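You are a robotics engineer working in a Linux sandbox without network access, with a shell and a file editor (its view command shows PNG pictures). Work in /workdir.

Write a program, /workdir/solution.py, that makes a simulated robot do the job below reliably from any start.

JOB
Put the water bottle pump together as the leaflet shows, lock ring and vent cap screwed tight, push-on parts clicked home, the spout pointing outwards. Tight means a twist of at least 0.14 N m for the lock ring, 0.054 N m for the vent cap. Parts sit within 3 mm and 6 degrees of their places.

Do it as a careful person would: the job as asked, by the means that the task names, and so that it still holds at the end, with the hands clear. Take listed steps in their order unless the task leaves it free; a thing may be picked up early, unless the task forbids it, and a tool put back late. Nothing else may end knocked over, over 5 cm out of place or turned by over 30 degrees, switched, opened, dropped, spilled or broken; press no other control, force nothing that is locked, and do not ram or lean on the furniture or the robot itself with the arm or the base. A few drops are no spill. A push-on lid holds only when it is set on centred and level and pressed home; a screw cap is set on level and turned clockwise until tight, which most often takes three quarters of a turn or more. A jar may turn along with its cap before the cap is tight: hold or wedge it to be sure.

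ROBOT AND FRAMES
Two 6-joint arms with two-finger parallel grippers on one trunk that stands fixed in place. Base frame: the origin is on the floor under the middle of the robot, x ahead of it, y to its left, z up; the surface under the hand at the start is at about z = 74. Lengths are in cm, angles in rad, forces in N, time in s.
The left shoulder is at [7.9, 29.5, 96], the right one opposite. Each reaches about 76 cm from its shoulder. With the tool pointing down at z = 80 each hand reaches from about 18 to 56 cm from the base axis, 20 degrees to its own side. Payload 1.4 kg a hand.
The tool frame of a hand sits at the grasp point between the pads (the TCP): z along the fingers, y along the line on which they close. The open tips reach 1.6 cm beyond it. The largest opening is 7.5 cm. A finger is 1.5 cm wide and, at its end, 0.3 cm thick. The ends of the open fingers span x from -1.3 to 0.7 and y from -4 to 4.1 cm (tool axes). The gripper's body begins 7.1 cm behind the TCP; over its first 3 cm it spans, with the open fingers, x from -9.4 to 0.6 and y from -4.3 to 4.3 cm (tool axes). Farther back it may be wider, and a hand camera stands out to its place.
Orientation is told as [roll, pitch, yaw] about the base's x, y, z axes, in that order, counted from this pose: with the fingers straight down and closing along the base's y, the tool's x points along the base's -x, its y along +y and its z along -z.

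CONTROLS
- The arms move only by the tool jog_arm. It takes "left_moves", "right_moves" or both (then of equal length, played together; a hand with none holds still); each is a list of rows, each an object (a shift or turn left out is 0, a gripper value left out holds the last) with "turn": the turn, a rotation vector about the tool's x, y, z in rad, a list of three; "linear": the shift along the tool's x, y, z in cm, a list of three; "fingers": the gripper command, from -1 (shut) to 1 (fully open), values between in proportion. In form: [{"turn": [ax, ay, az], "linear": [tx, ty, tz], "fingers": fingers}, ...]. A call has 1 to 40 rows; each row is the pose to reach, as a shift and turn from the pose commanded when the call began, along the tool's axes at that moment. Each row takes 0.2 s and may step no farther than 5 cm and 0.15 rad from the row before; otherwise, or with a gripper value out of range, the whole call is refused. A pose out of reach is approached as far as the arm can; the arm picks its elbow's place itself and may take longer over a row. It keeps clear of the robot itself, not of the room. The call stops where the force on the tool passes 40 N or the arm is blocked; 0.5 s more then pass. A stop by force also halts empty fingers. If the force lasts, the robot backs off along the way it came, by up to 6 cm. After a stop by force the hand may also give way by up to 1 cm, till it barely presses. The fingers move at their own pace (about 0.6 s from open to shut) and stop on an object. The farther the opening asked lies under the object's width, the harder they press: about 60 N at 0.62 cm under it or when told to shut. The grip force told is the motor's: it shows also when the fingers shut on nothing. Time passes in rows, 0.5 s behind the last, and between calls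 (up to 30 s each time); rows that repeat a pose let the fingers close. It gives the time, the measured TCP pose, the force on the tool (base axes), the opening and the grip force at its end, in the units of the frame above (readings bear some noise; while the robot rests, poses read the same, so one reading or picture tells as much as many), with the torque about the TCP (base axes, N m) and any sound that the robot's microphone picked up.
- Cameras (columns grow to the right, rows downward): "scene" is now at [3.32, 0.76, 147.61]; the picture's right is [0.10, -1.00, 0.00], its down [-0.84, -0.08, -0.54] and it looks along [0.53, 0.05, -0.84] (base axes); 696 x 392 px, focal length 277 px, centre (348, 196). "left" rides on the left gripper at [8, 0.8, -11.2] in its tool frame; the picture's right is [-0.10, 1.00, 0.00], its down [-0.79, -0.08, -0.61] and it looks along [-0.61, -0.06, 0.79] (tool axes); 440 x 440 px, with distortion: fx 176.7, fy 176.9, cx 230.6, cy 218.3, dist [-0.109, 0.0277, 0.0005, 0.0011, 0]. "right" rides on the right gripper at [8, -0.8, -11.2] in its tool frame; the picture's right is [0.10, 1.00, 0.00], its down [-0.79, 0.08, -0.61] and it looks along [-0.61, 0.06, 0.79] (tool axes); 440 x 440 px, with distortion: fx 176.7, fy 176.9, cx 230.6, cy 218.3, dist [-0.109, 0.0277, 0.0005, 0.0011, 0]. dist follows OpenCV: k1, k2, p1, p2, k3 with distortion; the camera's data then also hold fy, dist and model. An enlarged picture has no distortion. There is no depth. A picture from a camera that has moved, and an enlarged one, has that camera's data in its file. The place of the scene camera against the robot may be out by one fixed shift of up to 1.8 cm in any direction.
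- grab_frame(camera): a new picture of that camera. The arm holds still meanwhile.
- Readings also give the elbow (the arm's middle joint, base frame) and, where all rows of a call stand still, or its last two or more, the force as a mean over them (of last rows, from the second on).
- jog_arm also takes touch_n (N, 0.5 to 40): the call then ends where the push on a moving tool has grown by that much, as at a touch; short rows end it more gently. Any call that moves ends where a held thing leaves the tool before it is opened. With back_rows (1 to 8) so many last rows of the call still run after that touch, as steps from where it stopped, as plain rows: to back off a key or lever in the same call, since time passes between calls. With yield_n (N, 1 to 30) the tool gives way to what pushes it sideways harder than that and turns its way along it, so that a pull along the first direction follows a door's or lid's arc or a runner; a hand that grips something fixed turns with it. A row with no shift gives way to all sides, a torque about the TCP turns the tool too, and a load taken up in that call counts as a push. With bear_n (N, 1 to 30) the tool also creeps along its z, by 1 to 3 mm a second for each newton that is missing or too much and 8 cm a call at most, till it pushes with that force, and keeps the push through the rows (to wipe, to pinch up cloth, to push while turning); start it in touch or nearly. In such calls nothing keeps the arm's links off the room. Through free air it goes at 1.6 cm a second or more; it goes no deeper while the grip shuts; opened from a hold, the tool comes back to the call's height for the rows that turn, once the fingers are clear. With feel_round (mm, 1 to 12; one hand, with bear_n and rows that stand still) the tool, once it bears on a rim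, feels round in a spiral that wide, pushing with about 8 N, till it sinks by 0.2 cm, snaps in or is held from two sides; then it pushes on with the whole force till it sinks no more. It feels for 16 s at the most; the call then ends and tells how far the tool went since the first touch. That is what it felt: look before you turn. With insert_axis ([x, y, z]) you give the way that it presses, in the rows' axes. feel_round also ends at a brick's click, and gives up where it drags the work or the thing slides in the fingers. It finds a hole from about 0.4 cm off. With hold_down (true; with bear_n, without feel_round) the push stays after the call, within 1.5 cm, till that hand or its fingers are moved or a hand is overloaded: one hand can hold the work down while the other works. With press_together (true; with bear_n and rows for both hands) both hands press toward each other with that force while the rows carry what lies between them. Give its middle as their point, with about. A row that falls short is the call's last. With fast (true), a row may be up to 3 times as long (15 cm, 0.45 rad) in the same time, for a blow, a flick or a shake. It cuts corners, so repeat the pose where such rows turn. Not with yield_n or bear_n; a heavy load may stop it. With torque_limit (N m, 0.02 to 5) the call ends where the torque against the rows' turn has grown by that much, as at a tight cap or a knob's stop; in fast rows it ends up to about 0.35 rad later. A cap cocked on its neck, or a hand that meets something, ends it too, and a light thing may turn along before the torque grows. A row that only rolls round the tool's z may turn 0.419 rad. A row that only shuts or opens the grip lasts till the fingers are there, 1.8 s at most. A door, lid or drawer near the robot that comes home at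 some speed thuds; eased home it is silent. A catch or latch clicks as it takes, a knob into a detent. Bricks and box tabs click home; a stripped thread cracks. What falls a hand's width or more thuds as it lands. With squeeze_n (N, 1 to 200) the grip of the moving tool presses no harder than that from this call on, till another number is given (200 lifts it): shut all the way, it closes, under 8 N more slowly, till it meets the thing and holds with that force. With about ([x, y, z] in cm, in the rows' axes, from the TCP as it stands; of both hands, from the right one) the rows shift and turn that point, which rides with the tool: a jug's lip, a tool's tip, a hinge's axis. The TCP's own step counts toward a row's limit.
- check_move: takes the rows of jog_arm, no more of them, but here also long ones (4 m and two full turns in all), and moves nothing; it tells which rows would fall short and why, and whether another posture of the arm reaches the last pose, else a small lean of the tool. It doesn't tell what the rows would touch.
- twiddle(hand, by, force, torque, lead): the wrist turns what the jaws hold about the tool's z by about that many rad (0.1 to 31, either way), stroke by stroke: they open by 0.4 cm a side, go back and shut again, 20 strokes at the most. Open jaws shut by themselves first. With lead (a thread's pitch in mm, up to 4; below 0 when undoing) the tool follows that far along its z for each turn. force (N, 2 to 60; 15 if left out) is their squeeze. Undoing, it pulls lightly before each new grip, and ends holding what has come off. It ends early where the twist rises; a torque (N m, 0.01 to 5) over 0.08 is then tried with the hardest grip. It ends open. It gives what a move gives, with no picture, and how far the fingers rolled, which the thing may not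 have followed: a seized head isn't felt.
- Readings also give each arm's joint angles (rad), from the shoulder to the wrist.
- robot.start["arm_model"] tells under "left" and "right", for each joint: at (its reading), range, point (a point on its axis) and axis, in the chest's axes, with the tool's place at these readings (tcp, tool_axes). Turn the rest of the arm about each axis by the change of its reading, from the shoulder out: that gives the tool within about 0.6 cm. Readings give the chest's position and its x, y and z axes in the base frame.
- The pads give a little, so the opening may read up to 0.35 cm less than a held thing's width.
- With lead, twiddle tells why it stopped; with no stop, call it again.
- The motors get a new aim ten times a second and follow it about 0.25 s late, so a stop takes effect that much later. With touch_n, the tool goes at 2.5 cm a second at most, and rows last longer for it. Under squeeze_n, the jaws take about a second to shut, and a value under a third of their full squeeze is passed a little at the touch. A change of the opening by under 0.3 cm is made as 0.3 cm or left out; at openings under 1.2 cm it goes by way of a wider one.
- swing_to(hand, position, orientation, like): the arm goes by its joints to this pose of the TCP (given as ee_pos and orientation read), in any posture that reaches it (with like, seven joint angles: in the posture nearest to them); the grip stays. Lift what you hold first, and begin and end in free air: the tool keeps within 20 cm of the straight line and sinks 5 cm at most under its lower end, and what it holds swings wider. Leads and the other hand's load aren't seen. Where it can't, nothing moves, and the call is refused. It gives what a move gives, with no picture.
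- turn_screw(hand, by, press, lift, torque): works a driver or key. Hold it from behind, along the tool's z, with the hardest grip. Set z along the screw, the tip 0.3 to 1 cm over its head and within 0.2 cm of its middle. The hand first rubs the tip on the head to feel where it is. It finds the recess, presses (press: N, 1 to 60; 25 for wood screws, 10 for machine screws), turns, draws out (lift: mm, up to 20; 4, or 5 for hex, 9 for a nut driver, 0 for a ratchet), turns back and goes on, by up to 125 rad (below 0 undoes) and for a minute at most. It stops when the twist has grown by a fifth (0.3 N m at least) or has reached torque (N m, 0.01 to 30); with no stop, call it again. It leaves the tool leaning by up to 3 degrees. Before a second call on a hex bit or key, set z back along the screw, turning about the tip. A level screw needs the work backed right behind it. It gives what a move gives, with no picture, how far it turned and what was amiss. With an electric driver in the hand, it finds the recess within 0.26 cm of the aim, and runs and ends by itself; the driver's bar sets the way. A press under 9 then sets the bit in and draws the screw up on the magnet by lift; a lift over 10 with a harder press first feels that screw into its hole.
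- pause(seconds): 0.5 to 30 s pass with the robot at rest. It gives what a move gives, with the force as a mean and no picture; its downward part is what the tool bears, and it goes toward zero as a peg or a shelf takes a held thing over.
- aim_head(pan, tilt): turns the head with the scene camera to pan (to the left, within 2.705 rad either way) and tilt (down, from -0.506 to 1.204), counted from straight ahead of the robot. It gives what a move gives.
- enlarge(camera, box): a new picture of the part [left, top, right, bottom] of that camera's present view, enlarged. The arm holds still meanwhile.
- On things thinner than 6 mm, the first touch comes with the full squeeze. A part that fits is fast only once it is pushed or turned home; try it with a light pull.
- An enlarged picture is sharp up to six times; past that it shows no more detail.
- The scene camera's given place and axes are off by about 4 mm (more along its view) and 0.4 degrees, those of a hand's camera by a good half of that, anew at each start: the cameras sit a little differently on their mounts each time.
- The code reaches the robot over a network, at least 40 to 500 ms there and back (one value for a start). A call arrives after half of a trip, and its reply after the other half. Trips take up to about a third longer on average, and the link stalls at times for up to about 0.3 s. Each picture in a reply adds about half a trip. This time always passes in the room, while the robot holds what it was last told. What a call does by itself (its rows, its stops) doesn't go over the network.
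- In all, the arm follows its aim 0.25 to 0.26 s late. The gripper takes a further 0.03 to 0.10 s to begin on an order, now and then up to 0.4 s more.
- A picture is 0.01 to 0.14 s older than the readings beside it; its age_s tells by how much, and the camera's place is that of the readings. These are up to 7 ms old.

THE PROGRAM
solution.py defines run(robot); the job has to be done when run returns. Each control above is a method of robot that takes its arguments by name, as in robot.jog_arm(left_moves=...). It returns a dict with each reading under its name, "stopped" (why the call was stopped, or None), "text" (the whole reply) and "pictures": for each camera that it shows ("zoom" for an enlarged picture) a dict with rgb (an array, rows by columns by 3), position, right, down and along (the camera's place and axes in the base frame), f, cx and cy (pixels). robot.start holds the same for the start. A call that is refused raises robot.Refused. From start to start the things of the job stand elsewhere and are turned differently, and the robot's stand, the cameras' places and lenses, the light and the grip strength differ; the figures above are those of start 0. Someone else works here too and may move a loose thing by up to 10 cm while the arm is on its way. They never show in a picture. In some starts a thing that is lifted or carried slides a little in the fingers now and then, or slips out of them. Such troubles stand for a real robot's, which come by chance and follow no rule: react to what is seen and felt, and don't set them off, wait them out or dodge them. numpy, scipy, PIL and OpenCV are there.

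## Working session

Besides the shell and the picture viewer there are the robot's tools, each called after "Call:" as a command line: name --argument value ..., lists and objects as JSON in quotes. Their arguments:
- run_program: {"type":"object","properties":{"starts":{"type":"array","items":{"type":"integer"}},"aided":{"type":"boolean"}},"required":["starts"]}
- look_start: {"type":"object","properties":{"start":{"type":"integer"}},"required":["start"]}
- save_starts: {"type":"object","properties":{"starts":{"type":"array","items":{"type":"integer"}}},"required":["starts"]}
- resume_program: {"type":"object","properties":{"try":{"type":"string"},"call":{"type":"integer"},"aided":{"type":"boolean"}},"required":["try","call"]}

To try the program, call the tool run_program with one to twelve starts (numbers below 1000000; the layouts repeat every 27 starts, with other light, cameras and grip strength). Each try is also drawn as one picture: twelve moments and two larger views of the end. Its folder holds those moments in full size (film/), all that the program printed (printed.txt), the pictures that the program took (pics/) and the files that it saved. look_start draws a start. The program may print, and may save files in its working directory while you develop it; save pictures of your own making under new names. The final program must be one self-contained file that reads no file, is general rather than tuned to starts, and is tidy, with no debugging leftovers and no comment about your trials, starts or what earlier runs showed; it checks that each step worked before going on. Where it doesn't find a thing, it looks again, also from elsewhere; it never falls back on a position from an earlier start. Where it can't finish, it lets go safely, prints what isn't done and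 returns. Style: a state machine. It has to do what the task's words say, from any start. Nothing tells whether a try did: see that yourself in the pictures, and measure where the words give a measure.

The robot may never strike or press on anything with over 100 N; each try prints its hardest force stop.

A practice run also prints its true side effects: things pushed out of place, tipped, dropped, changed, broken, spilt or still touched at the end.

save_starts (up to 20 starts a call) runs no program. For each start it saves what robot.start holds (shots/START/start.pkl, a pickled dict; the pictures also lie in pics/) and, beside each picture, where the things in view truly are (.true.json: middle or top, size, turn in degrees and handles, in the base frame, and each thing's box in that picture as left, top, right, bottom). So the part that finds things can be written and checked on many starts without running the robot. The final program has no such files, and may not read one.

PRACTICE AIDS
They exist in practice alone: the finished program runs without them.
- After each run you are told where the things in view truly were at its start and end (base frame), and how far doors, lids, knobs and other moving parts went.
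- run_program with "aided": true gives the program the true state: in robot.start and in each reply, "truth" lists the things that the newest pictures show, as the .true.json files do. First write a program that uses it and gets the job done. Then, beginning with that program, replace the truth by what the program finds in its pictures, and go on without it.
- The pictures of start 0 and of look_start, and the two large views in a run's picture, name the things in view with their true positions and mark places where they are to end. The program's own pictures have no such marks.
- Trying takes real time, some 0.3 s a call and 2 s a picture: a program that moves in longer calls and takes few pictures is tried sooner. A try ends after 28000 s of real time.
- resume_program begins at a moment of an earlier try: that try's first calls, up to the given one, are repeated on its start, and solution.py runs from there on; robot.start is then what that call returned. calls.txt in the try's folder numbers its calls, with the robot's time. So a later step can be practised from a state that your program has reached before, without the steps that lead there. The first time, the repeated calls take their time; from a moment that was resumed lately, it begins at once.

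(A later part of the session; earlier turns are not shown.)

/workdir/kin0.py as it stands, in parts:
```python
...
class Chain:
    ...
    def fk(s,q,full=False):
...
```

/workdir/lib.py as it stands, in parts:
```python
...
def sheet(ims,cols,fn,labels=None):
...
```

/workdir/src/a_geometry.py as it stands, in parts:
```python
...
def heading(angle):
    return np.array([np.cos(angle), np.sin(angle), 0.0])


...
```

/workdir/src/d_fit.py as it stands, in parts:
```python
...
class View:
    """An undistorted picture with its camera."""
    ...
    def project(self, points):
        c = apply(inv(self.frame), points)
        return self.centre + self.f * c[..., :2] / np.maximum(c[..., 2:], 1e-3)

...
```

```bash
cd /workdir; cat models0.py lib.py kin0.py exp_common.py base0.py kinerr.py calib.py
```

```text
from lib import *
def body(p):
    return [Turned([(0,0,0),(p['rb0'],0,.5),(p['rb'],p['zb'],1),(p['rn'],p['zc'],.6),(p['rn'],p['zch'],.5),(p['rto'],p['H'],.5),(p['rti'],p['H'],.3),(p['ri'],p['zi'],.7),(p['ri'],p['zf'],.7),(p['rbo'],p['zf'],.7),(p['rbo'],p['zbo'],1),(p['rbi'],p['zbo'],.6),(p['rh'],p['zh'],1),(p['rh'],3.0,0),(0,3.0,0)]),
      Turned([(p['ro'],p['zo1'],.4),(p['ro'],p['zos'],.5),(p['ro2'],p['zos2'],.5),(0,p['zos2'],0)],pose((p['xo'],0,0))),
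      Turned([(p['rv'],p['zv1'],.2),(p['rv'],p['zvs'],.5),(p['rv2'],p['zvs2'],.5),(0,p['zvs2'],0)],pose((-p['xv'],0,0)),outline=.4),
      *rounded_bar(2,p['xoe'],p['wo'],p['zo0'],p['zo1'],p['rr']),*rounded_bar(-2,-p['xve'],p['wv'],p['zv0'],p['zv1'],p['rr'])]
P={'body':dict(rb0=3.4,rb=3.22,zb=2.6,rn=2.45,zc=3.4,zch=5.7,H=5.8,rto=2.35,rti=2.22,ri=2.13,zi=5.68,zf=3.9,rbo=.85,zbo=5.45,rbi=.68,rh=.44,zh=5.15,
  ro=.45,zo1=3.4,zos=4.5,ro2=.33,zos2=4.7,xo=5.05,rv=.38,zv1=3.3,zvs=4.3,rv2=.28,zvs2=4.45,xv=4.85,xoe=5.9,wo=.87,zo0=1.5,rr=.24,xve=5.6,wv=.77,zv0=2.2)}
SIDE=rot([0,np.pi/2,0])
def seal(p): return [Turned([(p['ri'],0,.5),(p['r'],0,.5),(p['r'],p['H'],1),(p['ri'],p['H'],1),(p['ri'],0,0)])]
def cage(p): return [Turned([(p['ri'],0,0),(p['r0'],0,.6),(p['r0'],p['z0'],.5),(p['r'],p['z0']+.001,0),(p['r'],p['H'],1),(0,p['H'],0)])]
def bellows(p):
    prof=[(0,0,0),(p['r0'],0,.5),(p['r0'],p['z0'],1),(p['rin'],p['z0']+.001,0)]
    for i in range(6): prof+=[(p['rin'],p['z1']+p['dz']*(i-.5),0),(p['r'],p['z1']+p['dz']*i,.6 if i<5 else 1)]
    return [Turned(prof+[(p['rs0'],p['zs0'],.5),(p['rs'],p['zs0']+.001,.5),(p['rs'],p['zs'],.6),(p['rs2'],p['H'],.6),(0,p['H'],0)])]
def lock(p): return [Turned([(p['rb'],0,0),(p['r0'],0,.5),(p['r0'],p['H']-.1,0),(p['r'],p['H'],1),(p['ri'],p['H'],1),(p['ri'],p['zi'],.5),(p['rb'],p['zi']-.001,0),(p['rb'],0,0)],outline=.6)]
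def cap(p): return [Turned([(0,0,0),(p['r0'],0,.5),(p['r0'],p['H']-.1,0),(p['r'],p['H'],1),(0,p['H'],0)],outline=.6)]
def pipe(p): return [Turned([(0,1.4,0),(p['rh'],1.399,0),(p['rh'],p['zh'],.4),(p['rh2'],0,.5),(p['r0'],0,1),(p['r0'],p['z0'],.6),(p['r1'],p['z1'],.8),(p['r1'],p['z2'],.8),(p['r2'],p['z2']+.001,.3),(p['r2'],p['z3'],.4),(p['r3'],p['H'],.6),(0,p['H'],0)])]
def spout(p): return [Turned([(0,1.4,0),(p['rh'],1.399,0),(p['rh'],.15,.3),(p['rh2'],0,.5),(p['r0'],0,1),(p['r0'],p['z0'],.6),(p['r1'],p['H'],.5),(0,p['H'],0)]),
     Turned([(p['rt'],0,0),(p['rt'],p['L'],0)],pose((0,0,p['zt']),SIDE)),
     Turned([(0,p['zn'],0),(p['rn0'],p['zn'],1),(p['rn'],p['zn1'],.3),(p['rn2'],p['zn2'],.5),(0,p['zn2'],0)],pose((p['L'],0,0)))]
def top(p): return [Turned([(0,0,0),(p['r'],0,.6),(p['r'],p['z0'],1),(p['r1'],p['H'],.6),(p['ra'],p['H'],1),(p['rb'],p['H'],1),(p['rc'],p['H'],1),(0,p['H'],0)])]
def dish(p): return [Turned([(0,0,0),(1.6,0,0),(p['r'],p['H']-.1,0),(p['r'],p['H'],1),(0,.4,0)],outline=0),Ball((0,0,p['zb']),p['rball'])]
P.update({'seal ring':dict(r=2.0,H=.7,ri=1.1),'valve cage':dict(ri=.9,r0=1.3,z0=.7,r=1.2,H=2.6),
 'bellows':dict(r0=2.0,z0=.9,rin=1.35,r=1.7,z1=1.6,dz=.8,rs0=1.3,zs0=6.1,rs=.8,zs=7.0,rs2=.65,H=7.2),
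 'lock ring':dict(rb=2.5,r0=2.9,r=2.82,H=1.9,ri=1.85,zi=1.65),'vent cap':dict(r0=1.1,r=1.05,H=1.6),
 'riser pipe':dict(rh=.48,zh=.15,rh2=.62,r0=.95,z0=1.6,r1=.7,z1=1.9,z2=4.9,r2=.46,z3=5.8,r3=.33,H=6.0),
 'spout':dict(rh=.48,rh2=.62,r0=.95,z0=2.5,r1=.8,H=2.7,rt=.5,L=6.05,zt=1.9,zn=-.1,rn0=.5,rn=.6,zn1=2.2,rn2=.4,zn2=2.45),
 'press top':dict(r=2.6,z0=1.55,r1=2.2,H=2.0,ra=.85,rb=.65,rc=.28),'valve ball':dict(r=2.7,H=1.1,zb=1.2,rball=.8)})
M={'pump body':body,'seal ring':seal,'valve cage':cage,'bellows':bellows,'lock ring':lock,'vent cap':cap,'riser pipe':pipe,'spout':spout,'press top':top,'valve ball':dish}
def seal(p): return [Turned([(p['ri']+.1,0,0),(p['r']-.1,0,0),(p['r'],p['c0'],.5),(p['r'],p['H']-p['c'],1),(p['r']-p['c2'],p['H'],.5),(p['ri']+p['c2'],p['H'],.5),(p['ri'],p['H']-p['c'],1),(p['ri'],p['c0'],.5),(p['ri']+.1,0,0)])]
def cage(p): return [Turned([(p['ri'],0,0),(p['r0'],0,.6),(p['r0'],p['z0'],.4),(p['r1'],p['z0']+.001,0),(p['r1'],p['z1'],0),(p['r'],p['z1']+.001,.4),(p['r'],p['H'],1),(0,p['H'],0)])]
def bellows(p):
    prof=[(0,0,0),(p['r0'],0,.5),(p['r0'],p['z0'],1),(p['rin'],p['z0']+.001,0)]
    for i in range(6): prof+=[(p['rin'],p['z1']+p['dz']*(i-.5),0),(p['r'],p['z1']+p['dz']*i,.6 if i<5 else 1)]
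    return [Turned(prof+[(p['rs0'],p['zs0'],.5),(p['rs'],p['zs1'],.6),(p['rs'],p['zs'],.8),(p['rs2'],p['H'],.6),(0,p['H'],0)])]
def dish(p): return [Turned([(0,0,0),(1.9,0,0),(p['r'],p['z0'],.7),(p['ri'],p['H'],.7),(0,.4,0)],outline=0),Ball((0,0,p['zb']),p['rball'])]
M.update({'seal ring':seal,'valve cage':cage,'bellows':bellows,'valve ball':dish})
P.update({'seal ring':dict(r=2.0,H=.8,ri=1.1,c0=.08,c=.1,c2=.1),'valve cage':dict(ri=.9,r0=1.3,z0=.8,r1=1.2,z1=2.2,r=1.25,H=2.6),
 'bellows':dict(r0=2.0,z0=.9,rin=1.4,r=1.8,z1=1.5,dz=.8,rs0=1.5,zs0=5.9,zs1=6.2,rs=.85,zs=7.0,rs2=.68,H=7.2),'valve ball':dict(r=2.68,z0=.9,ri=2.58,H=1.08,zb=1.2,rball=.8)})
import glob,pickle,sys,os,json
for _f in sorted(glob.glob('/workdir/src/*.py')):
    exec(compile(open(_f).read(),_f,'exec'))
np.set_printoptions(precision=3,suppress=True,linewidth=200)
def draw(view,things,screens=(),sc=2,flip=True,crop=False,gain=1.0,col=(0,255,0),base=None):
    im=cv2.resize(view.rgb[:,:,::-1],None,fx=sc,fy=sc,interpolation=cv2.INTER_CUBIC)
    if gain!=1: im=(255*(im/255.)**(1/gain)).astype(np.uint8)
    groups=things if things and isinstance(things[0],list) else [things]
    pts=[]
    for g,c in zip(groups,[col,(255,255,0),(0,0,255),(255,0,255)]):
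        if not g: continue
        L=Outline(view,g,screens)
        for u in L.pixels:
            cv2.circle(im,tuple(((u+.5)*sc*16-8).round().astype(int).tolist()),14,c,-1,cv2.LINE_AA,4); pts.append((u+.5)*sc)
    if crop and pts:
        pts=np.array(pts); c=(pts.min(0)+pts.max(0))/2; w=(pts.max(0)-pts.min(0)).max()/2+15
        M=np.array([[1,0,w-c[0]],[0,1,w-c[1]]])*crop/(2*w); im=cv2.warpAffine(im,M,(crop,crop),flags=cv2.INTER_AREA)
    return np.ascontiguousarray(im[::-1,::-1] if flip else im)
def sheet(ims,cols,fn,labels=None):
    h=max(i.shape[0] for i in ims); w=max(i.shape[1] for i in ims)
    M=np.zeros((h*((len(ims)+cols-1)//cols),w*cols,3),np.uint8)
    for k,i in enumerate(ims):
        i=i.copy()
        if labels: cv2.putText(i,str(labels[k]),(4,16),0,.55,(0,255,255),1,cv2.LINE_AA)
        M[k//cols*h:k//cols*h+i.shape[0],k%cols*w:k%cols*w+i.shape[1]]=i
    cv2.imwrite(fn,M)
import numpy as np
from scipy.spatial.transform import Rotation as Rot
R0=np.diag([-1.,1.,-1.])
def skew(a): return np.array([[0,-a[2],a[1]],[a[2],0,-a[0]],[-a[1],a[0],0.]])
def rv(v):
    v=np.asarray(v,float); t=np.sqrt(v@v)
    if t<1e-12: return np.eye(3)
    K=skew(v/t); return np.eye(3)+np.sin(t)*K+(1-np.cos(t))*K@K
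def logR(R): return Rot.from_matrix(R).as_rotvec()
def rpy(o): return Rot.from_euler('xyz',o).as_matrix()@R0
J6=[0,1,3,4,5,6]
class Chain:
    def __init__(s,start,h):
        m=start['arm_model'][h]; A=np.array(start['chest axes']).T; c=np.array(start['chest position'])
        s.q0=np.array(m['at'])[J6]; s.lim=np.array(m['range'])[J6]
        s.pt=np.array(m['point'])[J6]@A.T+c; ax=np.array(m['axis'])[J6]@A.T; s.ax=ax/np.linalg.norm(ax,axis=1)[:,None]
        s.p=A@m['tcp']+c; s.R=Rot.from_matrix(A@np.array(m['tool_axes']).T).as_matrix()
    def fk(s,q,full=False):
        R=np.eye(3); t=np.zeros(3); P=[];A=[]
        for i in range(6):
            P.append(R@s.pt[i]+t); A.append(R@s.ax[i])
            Q=rv(s.ax[i]*(q[i]-s.q0[i])); t=t+R@(s.pt[i]-Q@s.pt[i]); R=R@Q
        p=R@s.p+t
        if not full: return p,R@s.R
        P=np.array(P);A=np.array(A)
        return p,R@s.R,np.vstack([np.cross(A,p-P).T,A.T]),P
    def ik(s,p,R,q):
        q=np.array(q,float)
        for _ in range(40):
            a,B,J,_=s.fk(q,True); e=np.r_[p-a,20*logR(R@B.T)]
            if e@e<1e-8: break
            J=J*np.array([1,1,1,20,20,20])[:,None]
            d=np.linalg.solve(J.T@J+0.5*np.eye(6),J.T@e); d*=min(1,0.4/max(abs(d).max(),1e-9))
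            q=np.clip(q+d,s.lim[:,0],s.lim[:,1])
        return q,np.sqrt(e@e)
import pickle,time
CAMP={'left':np.array([8,.8,-11.2]),'right':np.array([8,-.8,-11.2])}
def toolR(yaw,lean=0,az=None):
    R=rv([0,0,yaw])@R0
    if lean:
        az=yaw if az is None else az
        R=rv(np.array([np.sin(az),-np.cos(az),0])*lean)@R
    return R
class Bot2:
    def __init__(s,robot):
        s.r=robot; s.last=robot.start; s.C={h:Chain(robot.start,h) for h in CAMP}; s.qc={h:s.C[h].q0.copy() for h in CAMP}; s.shots=[]
        s.cam={}
        for h in CAMP:
            p,R=s.pose(h); c=robot.start['pictures'][h]
            s.cam[h]=(R.T@(c['position']-p),R.T@np.array([c['right'],c['down'],c['along']]).T,c)
    def pose(s,h): return np.array(s.last[h+'_ee_pos']),rpy(s.last[h+'_orientation'])
    def q(s,h): return s.C[h].ik(*s.pose(h),np.array(s.last[h+'_joint angles'])[J6])[0]
    def rows(s,h,qs,f=None,**k):
        C=s.C[h]
        for i in range(0,len(qs),40):
            pa,Ra=C.fk(s.qc[h]); rr=[]
            for q in qs[i:i+40]:
                p,R=C.fk(q); rr.append(dict(linear=list(Ra.T@(p-pa)),turn=list(logR(Ra.T@R))))
                if f is not None: rr[-1]['fingers']=f
            s.last=s.r.jog_arm(**{h+'_moves':rr},**k); s.qc[h]=np.array(q)
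            if s.last['stopped'] or 'out of reach' in s.last['text']: print('!!',s.last['stopped'],[l for l in s.last['text'].split('\n') if 'reach' in l])
        return s.last
    def goq(s,h,q,f=None):
        C=s.C[h]; q0=s.qc[h]; n=1
        while True:
            P=[C.fk(q0+(q-q0)*i/n) for i in range(n+1)]
            if all(np.linalg.norm(a[0]-b[0])<3.5 and np.linalg.norm(logR(a[1].T@b[1]))<.14 for a,b in zip(P,P[1:])): break
            n+=1
        return s.rows(h,[q0+(q-q0)*i/n for i in range(1,n+1)],f)
    def ik(s,h,p,R):
        C=s.C[h]
        for q0 in (s.qc[h],C.q0):
            q,e=C.ik(np.array(p,float),R,q0)
            if e<.02 and (q>C.lim[:,0]+.06).all() and (q<C.lim[:,1]-.06).all() and q[2]>.3: return q
    def go(s,h,p,R,f=None):
        q=s.ik(h,p,R)
        if q is None: return False
        s.goq(h,q,f); return True
    def zoom(s,h,P,rad,tag=''):
        p,R=s.pose(h); t,Rc,c=s.cam[h]; d=Rc.T@(R.T@(np.array(P)-p)-t); x=d[:2]/d[2]; r2=x@x; k=c['dist']
        u=x*(1+k[0]*r2+k[1]*r2*r2)*c['f']+[c['cx'],c['cy']]; w=max(36.6,rad/np.linalg.norm(d)*c['f'])
        u=np.clip(u,w,440-w)
        z=s.r.enlarge(camera=h,box=[int(round(v)) for v in (u[0]-w,u[1]-w,u[0]+w,u[1]+w)])['pictures']['zoom']
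        s.shots.append(dict(tag=tag,hand=h,pic=z,pose=(p,R),q=s.q(h),qc=s.qc[h].copy(),width=s.last[h+'_width'],P=np.array(P)))
        return z
    def viewpose(s,h,P,R,dist,off=(2.5,0,1)):
        t=CAMP[h]; d=np.array(off)-t; d/=np.linalg.norm(d)
        return np.array(P)-R@(t+d*dist)
import numpy as np, pickle, time
from scipy.spatial.transform import Rotation as Rot
R0=np.diag([-1.,1.,-1.])
def rv(v): return Rot.from_rotvec(np.array(v,float)).as_matrix()
def logR(R): return Rot.from_matrix(R).as_rotvec()
def rpy(o): return Rot.from_euler('xyz',o).as_matrix()@R0
class Bot:
    def __init__(s,robot):
        s.r=robot; s.last=robot.start; s.log=[]
        s.cmd={h:s.pose(h) for h in('left','right')}
    def pose(s,h): return np.array(s.last[h+'_ee_pos']),rpy(s.last[h+'_orientation'])
    def call(s,name,**k):
        r=getattr(s.r,name)(**k)
        if 'left_ee_pos' in r: s.last=r
        s.log.append((name,k,{a:b for a,b in r.items() if a!='pictures'},{a:(b[0].copy(),b[1].copy()) for a,b in s.cmd.items()}))
        return r
    def go(s,h,p,R,f=None,step=3.,hold=0,**k):
        p=np.array(p,float)
        p0,Ra=s.cmd[h]; d=Ra.T@(p-p0); w=logR(Ra.T@R)
        n=max(1,int(np.ceil(max(np.linalg.norm(d)/step,np.linalg.norm(w)/0.13))))
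        rows=[dict(linear=list(d*(i+1)/n),turn=list(w*(i+1)/n)) for i in range(n)]
        rows+= [dict(rows[-1]) for _ in range(hold)]
        if f is not None:
            for q in rows: q['fingers']=f
        s.cmd[h]=(p,R)
        r=s.call('jog_arm',**{h+'_moves':rows},**k)
        pm,Rm=s.pose(h)
        print(h,'t',r['time_s'],'err',np.round(pm-p,2),np.round(np.degrees(logR(Rm@R.T)),2),'F',r[h+'_ft_force'],r[h+'_ft_torque'],r['stopped'],list(r.get('pictures',{})))
        return r
from models0 import *
import kin0
S=pickle.load(open('runs/007_start0/shots.pkl','rb')); p,_,_=pickle.load(open('tmp/body.pkl','rb')); sh=body(p); th=[(sh,np.eye(4))]
st=pickle.load(open('shots/0/start.pkl','rb'))
T0=pose((49,1.4,74),rot([0,0,np.radians(-98)])); T0[:3,3]-=0.15*T0[:3,0]
for h in ('left','right'):
    C=kin0.Chain(st,h); D=[]
    for s in S:
        if s['tag']!='pump body' or s['hand']!=h: continue
        v=View(s['pic']); f=max([refine(v,th,T,spread(2,.1)) for T in slide(v,th,T0,3)],key=lambda f:f.score)
        Tr=pose(*s['pose']); Tt=T0@inv(f.T)@Tr; e=gap(Tt,Tr); J=C.fk(s['q'],True)[2]; dq=np.linalg.solve(J,e)
        D.append((s['q'],e,dq,J)); print(h[0],'%.2f'%f.score,s['q'].round(2),e[:3].round(2),np.degrees(e[3:]).round(1),(dq*1000).round(),np.sign(s['qc']-s['q']).astype(int))
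    pickle.dump((D,[ (s['qc']-s['q']) for s in S if s['tag']=='pump body' and s['hand']==h],[s['pose'] for s in S if s['tag']=='pump body' and s['hand']==h]),open(f'tmp/kerr_{h}.pkl','wb'))
from lib import *
def allrows(shape,eye,step): return np.vstack([p.edges(eye,step) for p in shape])
def calibrate(fn,p,views,Ts,fixed=(),blurs=(6,6,4,4,3,2,2,1.3,1.3,1,1,1),priors=None,screens=None,sp=.15,verbose=True):
    p=dict(p); keys=[k for k in p if k not in fixed]; p0=dict(p); Ts=list(Ts); nk=len(keys)
    for blur in blurs:
        sh=fn(p); pert=[(fn({**p,k:p[k]+1e-4}),fn({**p,k:p[k]-1e-4})) for k in keys]
        H=np.eye(nk)/sp**2; g=-np.array([p[k]-p0[k] for k in keys])/sp**2*.2; sc=[]
        for i,v in enumerate(views):
            scr=screens[i] if screens else ()
            pr=priors[i] if priors else spread(2,.1)
            f=refine(v,[(sh,np.eye(4))],Ts[i],pr*.1,scr,blurs=(max(blur*.6,1),)); T=Ts[i]=f.T; sc.append(f.score)
            L=Outline(v,[(sh,T)],scr); eye=apply(inv(T),v.eye); step=5.0*norm(v.eye-T[:3,3])/v.f
            e=allrows(sh,eye,step); W=apply(T,e[:,:3])
            from scipy.spatial import cKDTree
            ix=cKDTree(W).query(L.points)[1]; K=np.zeros((len(ix),nk))
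            for j,pp in enumerate(pert):
                for s,shp in zip((1,-1),pp):
                    e2=allrows(shp,eye,step)
                    if len(e2)==len(e):
                        K[:,j]=((v.project(apply(T,e2[ix,:3]))-L.pixels)*L.across).sum(1)/(s*1e-4); break
            off,cl=L.find_edges(v,int(2.5*blur)+2); pr_=cl*np.exp(-.5*(off/blur)**2); tot=pr_.sum(1)+1e-9
            w=L.weight*tot/(tot+.25)/(4*blur**2); r=(pr_*off).sum(1)/tot; J=L.jacobian
            A=np.linalg.inv(J.T@(w[:,None]*J)+pr); B=J.T@(w[:,None]*K)
            H+=K.T@(w[:,None]*K)-B.T@A@B; g+=K.T@(w*r)-B.T@A@(J.T@(w*r))
        d=np.linalg.solve(H,g)*1.3
        for k,x in zip(keys,d): p[k]+=float(np.clip(x,-.15,.15))
    if verbose: print('score',np.round(np.mean(sc),3),{k:round(v,3) for k,v in p.items()})
    return p,Ts
```

```bash
cd /workdir; cat solution.py | tail -70; cat mont.py plot.py; ls tmp pics start0/pics runs/003_start0/pics; cat shots/0/pics/000_scene.true.json | head -c 3000
```

```text
        for h in CAMP:
            p,R=s.pose(h); c=robot.start['pictures'][h]
            s.cam[h]=(R.T@(c['position']-p),R.T@np.array([c['right'],c['down'],c['along']]).T,c)
    def pose(s,h): return np.array(s.last[h+'_ee_pos']),rpy(s.last[h+'_orientation'])
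    def q(s,h): return s.C[h].ik(*s.pose(h),np.array(s.last[h+'_joint angles'])[J6])[0]
    def rows(s,h,qs,f=None,**k):
        C=s.C[h]
        for i in range(0,len(qs),40):
            pa,Ra=C.fk(s.qc[h]); rr=[]
            for q in qs[i:i+40]:
                p,R=C.fk(q); rr.append(dict(linear=list(Ra.T@(p-pa)),turn=list(logR(Ra.T@R))))
                if f is not None: rr[-1]['fingers']=f
            s.last=s.r.jog_arm(**{h+'_moves':rr},**k); s.qc[h]=np.array(q)
            if s.last['stopped'] or 'out of reach' in s.last['text']: print('!!',s.last['stopped'],[l for l in s.last['text'].split('\n') if 'reach' in l])
        return s.last
    def goq(s,h,q,f=None):
        C=s.C[h]; q0=s.qc[h]; n=1
        while True:
            P=[C.fk(q0+(q-q0)*i/n) for i in range(n+1)]
            if all(np.linalg.norm(a[0]-b[0])<3.5 and np.linalg.norm(logR(a[1].T@b[1]))<.14 for a,b in zip(P,P[1:])): break
            n+=1
        return s.rows(h,[q0+(q-q0)*i/n for i in range(1,n+1)],f)
    def ik(s,h,p,R):
        C=s.C[h]
        for q0 in (s.qc[h],C.q0):
            q,e=C.ik(np.array(p,float),R,q0)
            if e<.02 and (q>C.lim[:,0]+.06).all() and (q<C.lim[:,1]-.06).all() and q[2]>.3: return q
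    def go(s,h,p,R,f=None):
        q=s.ik(h,p,R)
        if q is None: return False
        s.goq(h,q,f); return True
    def zoom(s,h,P,rad,tag=''):
        p,R=s.pose(h); t,Rc,c=s.cam[h]; d=Rc.T@(R.T@(np.array(P)-p)-t); x=d[:2]/d[2]; r2=x@x; k=c['dist']
        u=x*(1+k[0]*r2+k[1]*r2*r2)*c['f']+[c['cx'],c['cy']]; w=max(36.6,rad/np.linalg.norm(d)*c['f'])
        u=np.clip(u,w,440-w)
        z=s.r.enlarge(camera=h,box=[int(round(v)) for v in (u[0]-w,u[1]-w,u[0]+w,u[1]+w)])['pictures']['zoom']
        s.shots.append(dict(tag=tag,hand=h,pic=z,pose=(p,R),q=s.q(h),qc=s.qc[h].copy(),width=s.last[h+'_width'],P=np.array(P)))
        return z
    def viewpose(s,h,P,R,dist,off=(2.5,0,1)):
        t=CAMP[h]; d=np.array(off)-t; d/=np.linalg.norm(d)
        return np.array(P)-R@(t+d*dist)
def run(robot):
    b=Bot2(robot); rng=np.random.default_rng(1); t0=time.time()
    T={t['name']:t for t in robot.start['truth']}
    home={'left':([30,35,95],toolR(0)),'right':([30,-35,95],toolR(0))}
    for h in home: b.go(h,*home[h])
    for h,sg in (('left',-1),('right',1)):
        P=np.array(T['pump body']['centre'])
        n=0
        while n<16:
            R=toolR(sg*.6+rng.uniform(-1.3,1.3),rng.uniform(0,.6),sg*.6+rng.uniform(-1,1))
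            p=b.viewpose(h,P,R,rng.uniform(21,26),(4,0,1))
            if p[2]<84 or (p+R@CAMP[h])[2]<85 or p[0]>52: continue
            if b.go(h,p,R): b.zoom(h,P,7.5,'pump body'); n+=1
        for name in ['seal ring','valve ball','valve cage','bellows','lock ring','vent cap','riser pipe','spout','press top']:
            P=np.array(T[name]['centre']); n=0
            if P[1]*sg>4: continue
            az=np.arctan2(P[1]+30*sg,P[0]-6)
            for i in range(200):
                R=toolR(az+rng.uniform(-.8,.8),[0,.5,.6,.3][n]+rng.uniform(0,.1),az+rng.uniform(-.5,.5))
                p=b.viewpose(h,P,R,rng.uniform(18,25),(3,0,1))
                if p[2]<80 or (p+R@CAMP[h])[2]<83 or p[0]>54: continue
                if any(np.hypot(*(p-T[k]['centre'])[:2])<9 and p[2]<85 for k in ('pump body','bellows')): continue
                q=b.ik(h,p,R)
                if q is None: continue
                qq=b.qc[h].copy(); qq[1]-=.15; b.goq(h,qq); qq=q.copy(); qq[1]-=.15; b.goq(h,qq)
                b.goq(h,q); b.zoom(h,P,max(T[name]['size'])*.6+1.3,name); n+=1
                if n==4: break
        qq=b.qc[h].copy(); qq[1]-=.2; b.goq(h,qq); b.go(h,*home[h])
    pickle.dump(b.shots,open('shots.pkl','wb')); print(time.time()-t0,len(b.shots))
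import sys
from PIL import Image
# usage: mont.py out cols scale files...
out=sys.argv[1]; cols=int(sys.argv[2]); sc=float(sys.argv[3]); fs=sys.argv[4:]
ims=[Image.open(f).convert('RGB') for f in fs]
ims=[i.resize((int(i.width*sc),int(i.height*sc)),Image.LANCZOS) for i in ims]
w=max(i.width for i in ims); h=max(i.height for i in ims)
rows=(len(ims)+cols-1)//cols
M=Image.new('RGB',(w*cols,h*rows))
for k,i in enumerate(ims): M.paste(i,((k%cols)*w,(k//cols)*h))
M.save(out)
import numpy as np,cv2
def scatter(x,y,xr,yr,title='',size=(300,260),col=None):
    im=np.full((size[1],size[0],3),255,np.uint8)
    X=lambda v:int((v-xr[0])/(xr[1]-xr[0])*size[0]); Y=lambda v:int((1-(v-yr[0])/(yr[1]-yr[0]))*size[1])
    st=lambda r:10**np.floor(np.log10((r[1]-r[0])/2.5))
    for v in np.arange(np.ceil(xr[0]/st(xr))*st(xr),xr[1],st(xr)): cv2.line(im,(X(v),0),(X(v),size[1]),(150,150,150) if abs(v)<1e-9 else (230,230,230))
    for v in np.arange(np.ceil(yr[0]/st(yr))*st(yr),yr[1],st(yr)): cv2.line(im,(0,Y(v)),(size[0],Y(v)),(150,150,150) if abs(v)<1e-9 else (230,230,230))
    for i,(a,b) in enumerate(zip(x,y)): cv2.circle(im,(X(a),Y(b)),2,(200,0,0) if col is None else col[i],-1)
    cv2.putText(im,f'{title} grid {st(xr):g},{st(yr):g}',(4,14),0,.45,(0,0,200)); cv2.rectangle(im,(0,0),(size[0]-1,size[1]-1),(0,0,0))
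    return im
pics:

runs/003_start0/pics:
000_left.json
000_left.png
000_right.json
000_right.png
000_scene.json
000_scene.png
003_zoom.json
003_zoom.png
006_zoom.json
006_zoom.png
008_zoom.json
008_zoom.png
010_zoom.json
010_zoom.png
037_left.json
037_left.png
038_zoom.json
038_zoom.png
040_left.json
040_left.png
041_zoom.json
041_zoom.png
044_left.json
044_left.png
045_zoom.json
045_zoom.png

start0/pics:
000_left.json
000_left.png
000_right.json
000_right.png
000_scene.json
000_scene.png

tmp:
a.png
b.png
body.pkl
kerr_left.pkl
kerr_right.pkl
{"time_s": 0.0, "things": [{"name": "pump body", "centre": [49.0, 1.4, 76.9], "size": [11.5, 6.8, 5.8], "yaw": -98.0, "tilt": 0, "foot_top_z": [74.0, 79.8], "box": [344, 185, 382, 212]}, {"name": "seal ring", "centre": [57.8, -2.6, 74.4], "size": [4.0, 4.0, 0.8], "yaw": -31.0, "tilt": 0, "foot_top_z": [74.0, 74.8], "box": [370, 174, 383, 185]}, {"name": "valve ball", "centre": [46.4, 17.2, 75.2], "size": [1.6, 1.6, 1.6], "yaw": -120.0, "tilt": 0, "foot_top_z": [74.4, 76.0]}, {"name": "bellows", "centre": [34.6, 19.7, 77.6], "size": [4.0, 4.0, 7.2], "yaw": 105.0, "tilt": 0, "foot_top_z": [74.0, 81.2], "box": [285, 226, 302, 247]}, {"name": "valve cage", "centre": [47.1, 29.6, 75.3], "size": [2.6, 2.6, 2.6], "yaw": 165.0, "tilt": 0, "foot_top_z": [74.0, 76.6], "box": [266, 193, 275, 204]}, {"name": "lock ring", "centre": [50.5, -13.4, 74.9], "size": [5.8, 5.8, 1.9], "yaw": 114.0, "tilt": 0, "foot_top_z": [74.0, 75.9], "box": [401, 191, 421, 210]}, {"name": "vent cap", "centre": [42.8, -12.9, 74.8], "size": [2.2, 2.2, 1.6], "yaw": 132.0, "tilt": 0, "foot_top_z": [74.0, 75.6], "box": [406, 218, 414, 227]}, {"name": "riser pipe", "centre": [41.4, -2.6, 74.8], "size": [1.9, 1.9, 6.0], "yaw": 158.0, "tilt": 94, "foot_top_z": [73.4, 76.2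], "box": [364, 221, 385, 229]}, {"name": "spout", "centre": [34.4, 1.0, 74.8], "size": [7.6, 1.9, 2.8], "yaw": 129.0, "tilt": 90, "foot_top_z": [73.6, 75.9], "box": [347, 234, 374, 257]}, {"name": "press top", "centre": [51.0, -25.9, 75.0], "size": [5.2, 5.2, 2.0], "yaw": -49.0, "tilt": 0, "foot_top_z": [74.0, 76.0], "box": [443, 194, 462, 211]}, {"name": "new lamp disc", "centre": [37.0, -50.0, 74.9], "size": [4.7, 4.7, 1.8], "yaw": -90.0, "tilt": 0, "foot_top_z": [74.0, 75.8], "box": [536, 244, 557, 262]}, {"name": "small dish", "centre": [46.4, 17.2, 74.5], "size": [5.4, 5.3, 1.1], "yaw": -120.0, "tilt": 0, "foot_top_z": [74.0, 75.1], "box": [301, 197, 319, 212]}, {"name": "frosted lens", "centre": [47.0, -47.0, 74.8], "size": [4.7, 4.7, 1.7], "yaw": -90.0, "tilt": 0, "foot_top_z": [74.0, 75.7], "box": [518, 211, 537, 227]}, {"name": "spot lamp base", "centre": [44.0, -65.0, 76.9], "size": [9.0, 9.0, 5.8], "yaw": -90.0, "tilt": 0, "foot_top_z": [74.0, 79.8], "box": [585, 220, 615, 250]}, {"name": "reflector", "centre": [55.0, -53.0, 75.2], "size": [4.7, 4.7, 2.4], "yaw": -90.0, "tilt": 0, "foot_top_z": [74.0, 76.4], "box": [530, 189, 551, 206]}, {"name": "burnt lamp disc", "centre": [33.0, -75.0, 74.9], "size": [4.7, 4.7, 1.8], "yaw": -90.0, "tilt": 0, "foot_top_z": [74.0, 75.8], "box": [638, 266, 662, 285]}]}
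```

View /workdir/start0/pics/000_scene.png

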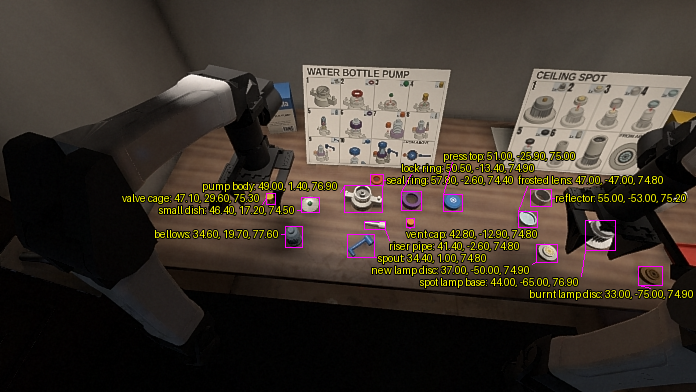

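```bash
cd /workdir; ls runs/001_start0/pics; python mont.py tmp/a.png 2 1.0 runs/003_start0/pics/0{03,06,08,10}_zoom.png; python mont.py tmp/b.png 3 1.0 runs/003_start0/pics/0{37,40,44}_left.png runs/003_start0/pics/0{38,41,45}_zoom.png
```

```text
000_left.json
000_left.png
000_right.json
000_right.png
000_scene.json
000_scene.png
001_zoom.json
001_zoom.png
002_zoom.json
002_zoom.png
003_zoom.json
003_zoom.png
004_zoom.json
004_zoom.png
005_zoom.json
005_zoom.png
006_zoom.json
006_zoom.png
007_zoom.json
007_zoom.png
008_zoom.json
008_zoom.png
009_zoom.json
009_zoom.png
```

View /workdir/tmp/a.png

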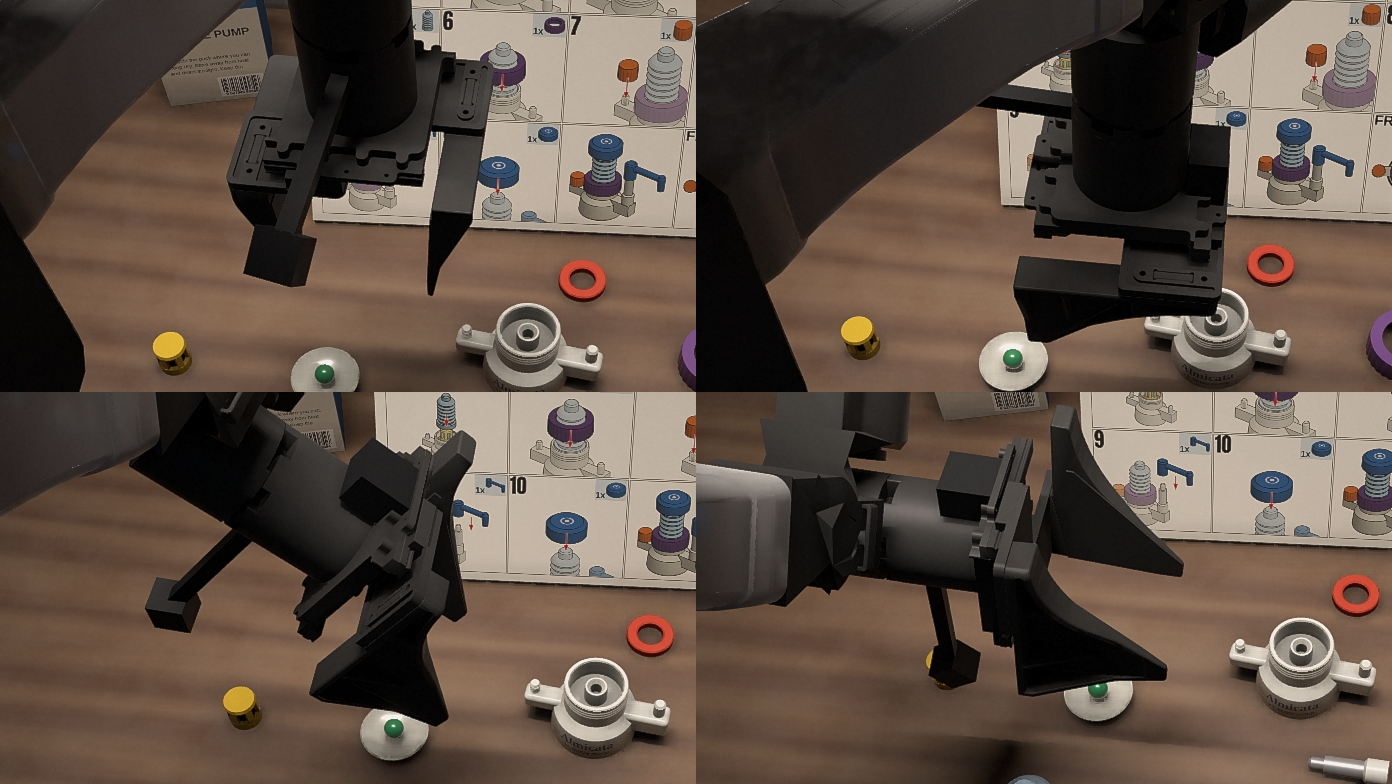

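View /workdir/tmp/b.png

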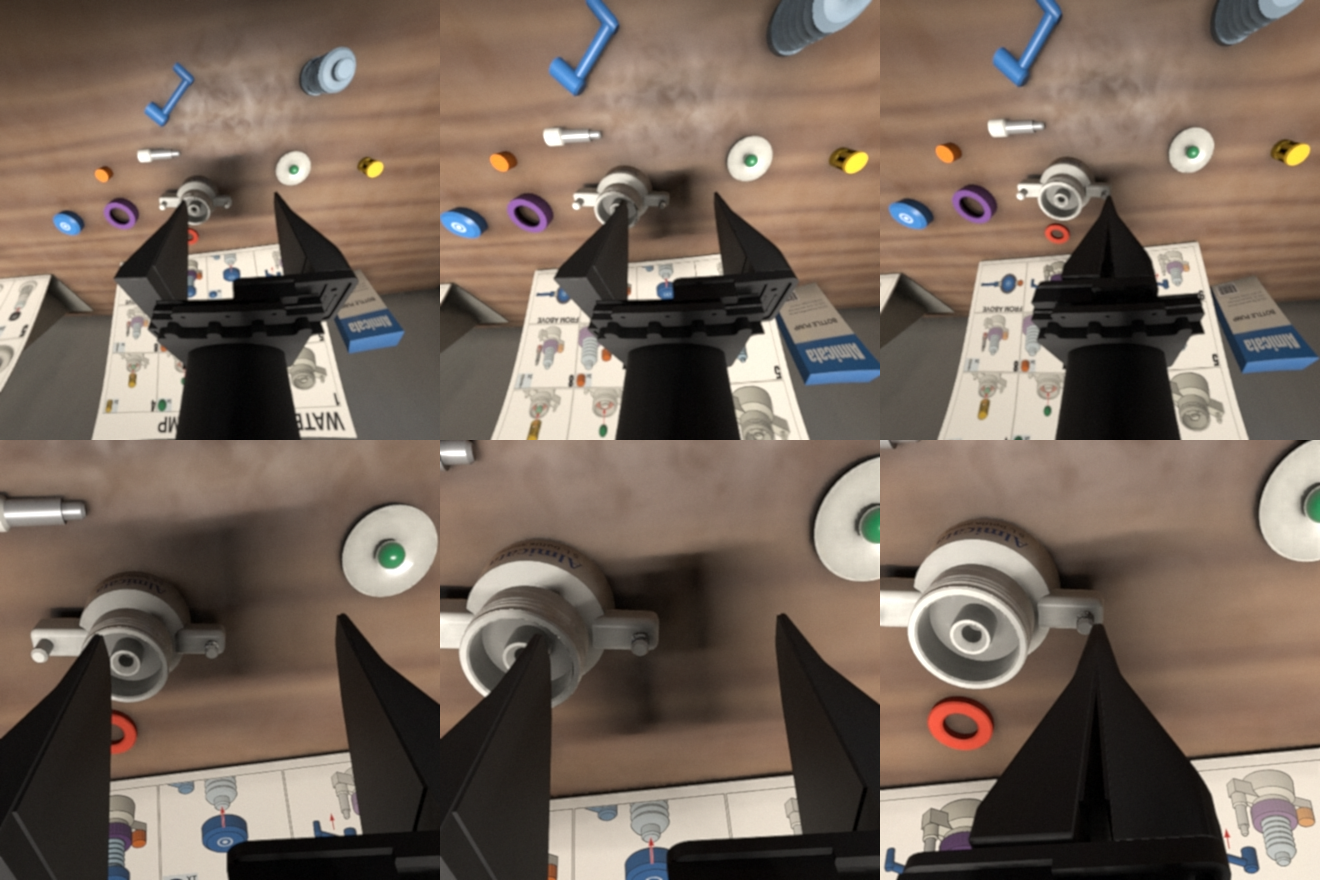

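```bash
cd /workdir; python mont.py tmp/a.png 2 1.0 runs/001_start0/pics/00{1,2,3,4,5,6}_zoom.png
```

```text
(no output)
```

View /workdir/tmp/a.png

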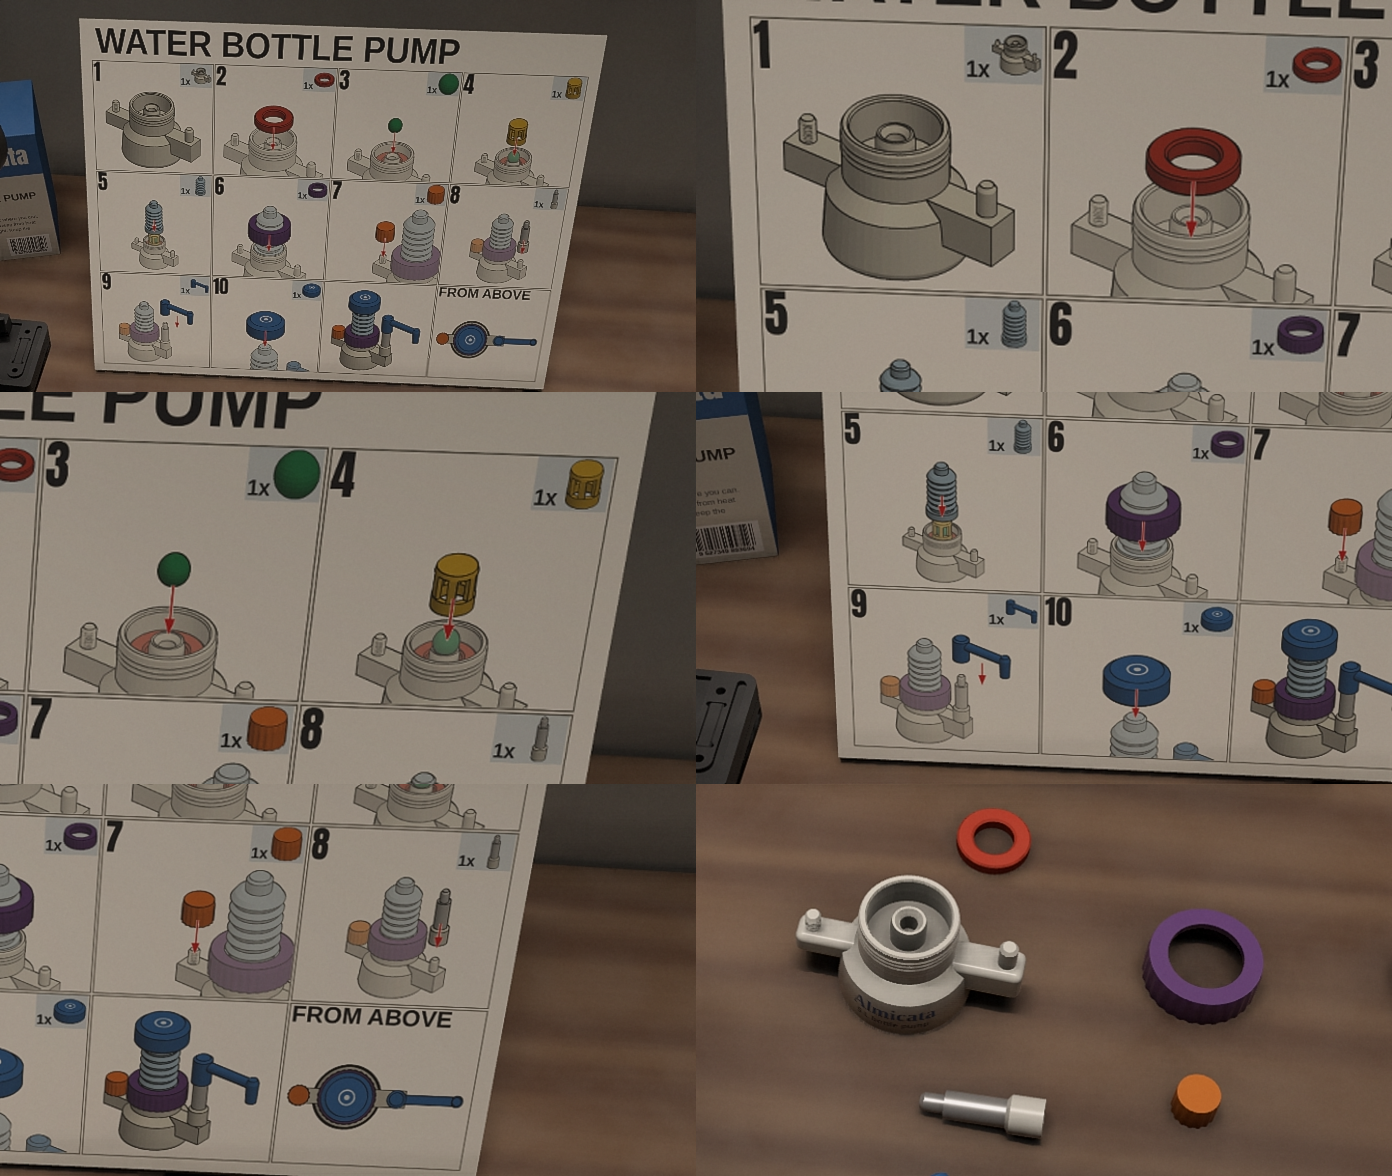

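```bash
cd /workdir; cat > /tmp/a.py <<'E'
from lib import *
import kin0
st=pickle.load(open('shots/0/start.pkl','rb'))
for h in ('left','right'):
    C=kin0.Chain(st,h)
    p,R,J,P=C.fk(np.zeros(6),True)
    print(h,p,'\n',R,'\n',np.c_[P,J[3:].T])
    print(C.lim.T)
for n in range(20):
    st=pickle.load(open(f'shots/{n}/start.pkl','rb'))
    th=json.load(open(f'shots/{n}/pics/000_scene.true.json'))['things']
    C=kin0.Chain(st,'left')
    names=['pump body','seal ring','valve ball','valve cage','bellows','lock ring','vent cap','riser pipe','spout','press top']
    d={t['name']:t['centre'] for t in th}
    print(n,np.array(st['chest position']).round(1),C.pt[0].round(1),st['head pan, tilt'],' '.join('%d'%min(np.hypot(d[k][0]-6,abs(d[k][1])-30),99) if k in d else '--' for k in names))
E
python /tmp/a.py 2>&1 || PYTHONPATH=. python /tmp/a.py
```

```text
left [  6.41   13.385 154.29 ] 
 [[ 1. -0. -0.]
 [-0.  0. -1.]
 [ 0.  1.  0.]] 
 [[  6.02   30.02   91.9     0.      0.     -1.   ]
 [  8.016  30.017  95.99    0.      1.      0.   ]
 [  8.024  30.014 122.391   0.      1.     -0.   ]
 [  2.019  30.017 146.882   0.      1.     -0.   ]
 [ -1.939  30.02  154.284  -1.     -0.     -0.   ]
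 [  2.012  26.491 154.282   0.      1.     -0.   ]]
[[-2.583 -1.536  0.035 -1.536  0.035 -2.059]
 [ 3.019  2.059  3.054  1.536  3.107  2.059]]
right [  6.414 -13.35  154.298] 
 [[ 1.  0. -0.]
 [ 0.  0.  1.]
 [ 0. -1.  0.]] 
 [[  6.02  -29.98   91.9     0.      0.      1.   ]
 [  8.019 -29.983  95.99   -0.      1.      0.   ]
 [  8.019 -29.981 122.393  -0.      1.      0.   ]
 [  2.021 -29.974 146.892  -0.      1.     -0.   ]
 [ -1.929 -29.98  154.292   1.      0.      0.   ]
 [  2.019 -26.447 154.296  -0.      1.      0.   ]]
[[-2.583 -1.536  0.035 -1.536  0.035 -2.059]
 [ 3.019  2.059  3.054  1.536  3.107  2.059]]
0 [ 0.  0. 96.] [ 6.  30.  91.9] [0.096, 1.005] 51 58 42 41 30 47 40 44 40 45
1 [ 0. -0. 96.] [ 6.  30.  91.9] [0.058, 1.016] 41 59 38 34 35 56 55 43 45 53
2 [-0. -0. 96.] [ 6.  30.  91.9] [0.37, 0.984] 60 52 48 45 43 59 51 53 33 36
3 [ 0.  0. 96.] [ 6.  30.  91.9] [0.105, 1.038] 54 51 50 35 49 36 45 54 33 63
4 [-0. -0. 96.] [ 6.  30.  91.9] [0.202, 1.023] 51 35 43 52 40 55 45 40 39 42
5 [-0. -0. 96.] [ 6.  30.  91.9] [0.201, 1.049] 40 46 -- 32 43 62 51 50 41 51
6 [ 0.  0. 96.] [ 6.  30.  91.9] [0.255, 0.97] 50 59 50 47 60 63 34 61 34 44
7 [ 0.  0. 96.] [ 6.  30.  91.9] [-0.436, 1.201] 43 53 52 64 45 61 47 29 26 35
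8 [ 0.  0. 96.] [ 6.  30.  91.9] [0.524, 1.201] 33 30 31 21 51 49 36 23 41 30
9 [ 0. -0. 96.] [ 6.  30.  91.9] [0.054, 1.052] 46 38 37 56 50 42 37 52 42 29
10 [ 0. -0. 96.] [ 6.  30.  91.9] [0.257, 1.101] 33 39 43 59 29 47 36 57 37 49
11 [-0. -0. 96.] [ 6.  30.  91.9] [0.241, 1.117] 31 40 39 39 21 50 34 34 25 43
12 [ 0. -0. 96.] [ 6.  30.  91.9] [-0.145, 1.012] 34 59 47 55 47 40 51 48 63 54
13 [-0. -0. 96.] [ 6.  30.  91.9] [-0.527, 0.956] 39 74 51 55 64 40 53 22 37 46
14 [ 0.  0. 96.] [ 6.  30.  91.9] [0.222, 1.012] 52 36 45 39 55 37 49 44 39 54
15 [ 0.  0. 96.] [ 6.  30.  91.9] [0.059, 1.021] 55 39 44 50 56 36 39 58 42 65
16 [ 0.  0. 96.] [ 6.  30.  91.9] [-0.166, 1.201] 49 40 48 39 50 42 32 37 36 53
17 [ 0.  0. 96.] [ 6.  30.  91.9] [0.318, 1.121] 40 24 32 60 44 55 51 41 30 49
18 [ 0.  0. 96.] [ 6.  30.  91.9] [0.094, 1.026] 54 41 37 65 48 57 34 50 33 45
19 [ 0.  0. 96.] [ 6.  30.  91.9] [-0.082, 0.927] 54 38 37 42 32 47 37 43 53 50
```

```bash
cd /workdir; cat > /tmp/a.py <<'E'
from lib import *
ims=[]
col={'pump body':(255,255,255),'seal ring':(0,0,255),'small dish':(0,255,0),'valve cage':(0,255,255),'bellows':(200,160,130),'lock ring':(200,0,160),'vent cap':(0,128,255),'riser pipe':(200,200,200),'spout':(255,120,0),'press top':(255,60,0)}
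for n in range(20):
    st=pickle.load(open(f'shots/{n}/start.pkl','rb'))
    th={}
    for c in ('left','right','scene'):
        for t in json.load(open(f'shots/{n}/pics/000_{c}.true.json'))['things']: th[t['name']]=t
    v=View(st['pictures']['scene']); s=3.0
    X,Y=np.meshgrid(np.arange(90,10,-1/s),np.arange(55,-55,-1/s),indexing='ij')
    im=cv2.remap(v.rgb[:,:,::-1].copy(),v.project(np.stack([X,Y,0*X+74],-1)).astype(np.float32),None,1)
    im=(255*(im/255.)**.7).astype(np.uint8)
    P=lambda p:(int((55-p[1])*s),int((90-p[0])*s))
    for y in (30,-30):
        cv2.circle(im,P((6,y)),int(44*s),(0,200,0),1); cv2.circle(im,P((6,y)),int(52*s),(0,100,200),1)
    for k,t in th.items():
        if k in col:
            c=np.array(t['centre']); L=max(t['size'][:2]) if t['tilt']<45 else max(t['size']); 
            if k in('pump body','riser pipe','spout'):
                d=heading(np.radians(t['yaw']))*L/2; cv2.line(im,P(c-d),P(c+d),col[k],2)
            cv2.circle(im,P(c),int(min(t['size'][:2])/2*s),col[k],1)
    ims.append(im)
sheet(ims,5,'tmp/a.png',list(range(20)))
E
PYTHONPATH=. python /tmp/a.py
```

```text
Traceback (most recent call last):
  File "/tmp/a.py", line 1, in <module>
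    from lib import *
  File "/workdir/lib.py", line 3, in <module>
    exec(compile(open(_f).read(),_f,'exec'))
    ~~~~^^^^^^^^^^^^^^^^^^^^^^^^^^^^^^^^^^^^
  File "/workdir/src/a_geometry.py", line 1, in <module>
    import cv2
ModuleNotFoundError: No module named 'cv2'
```

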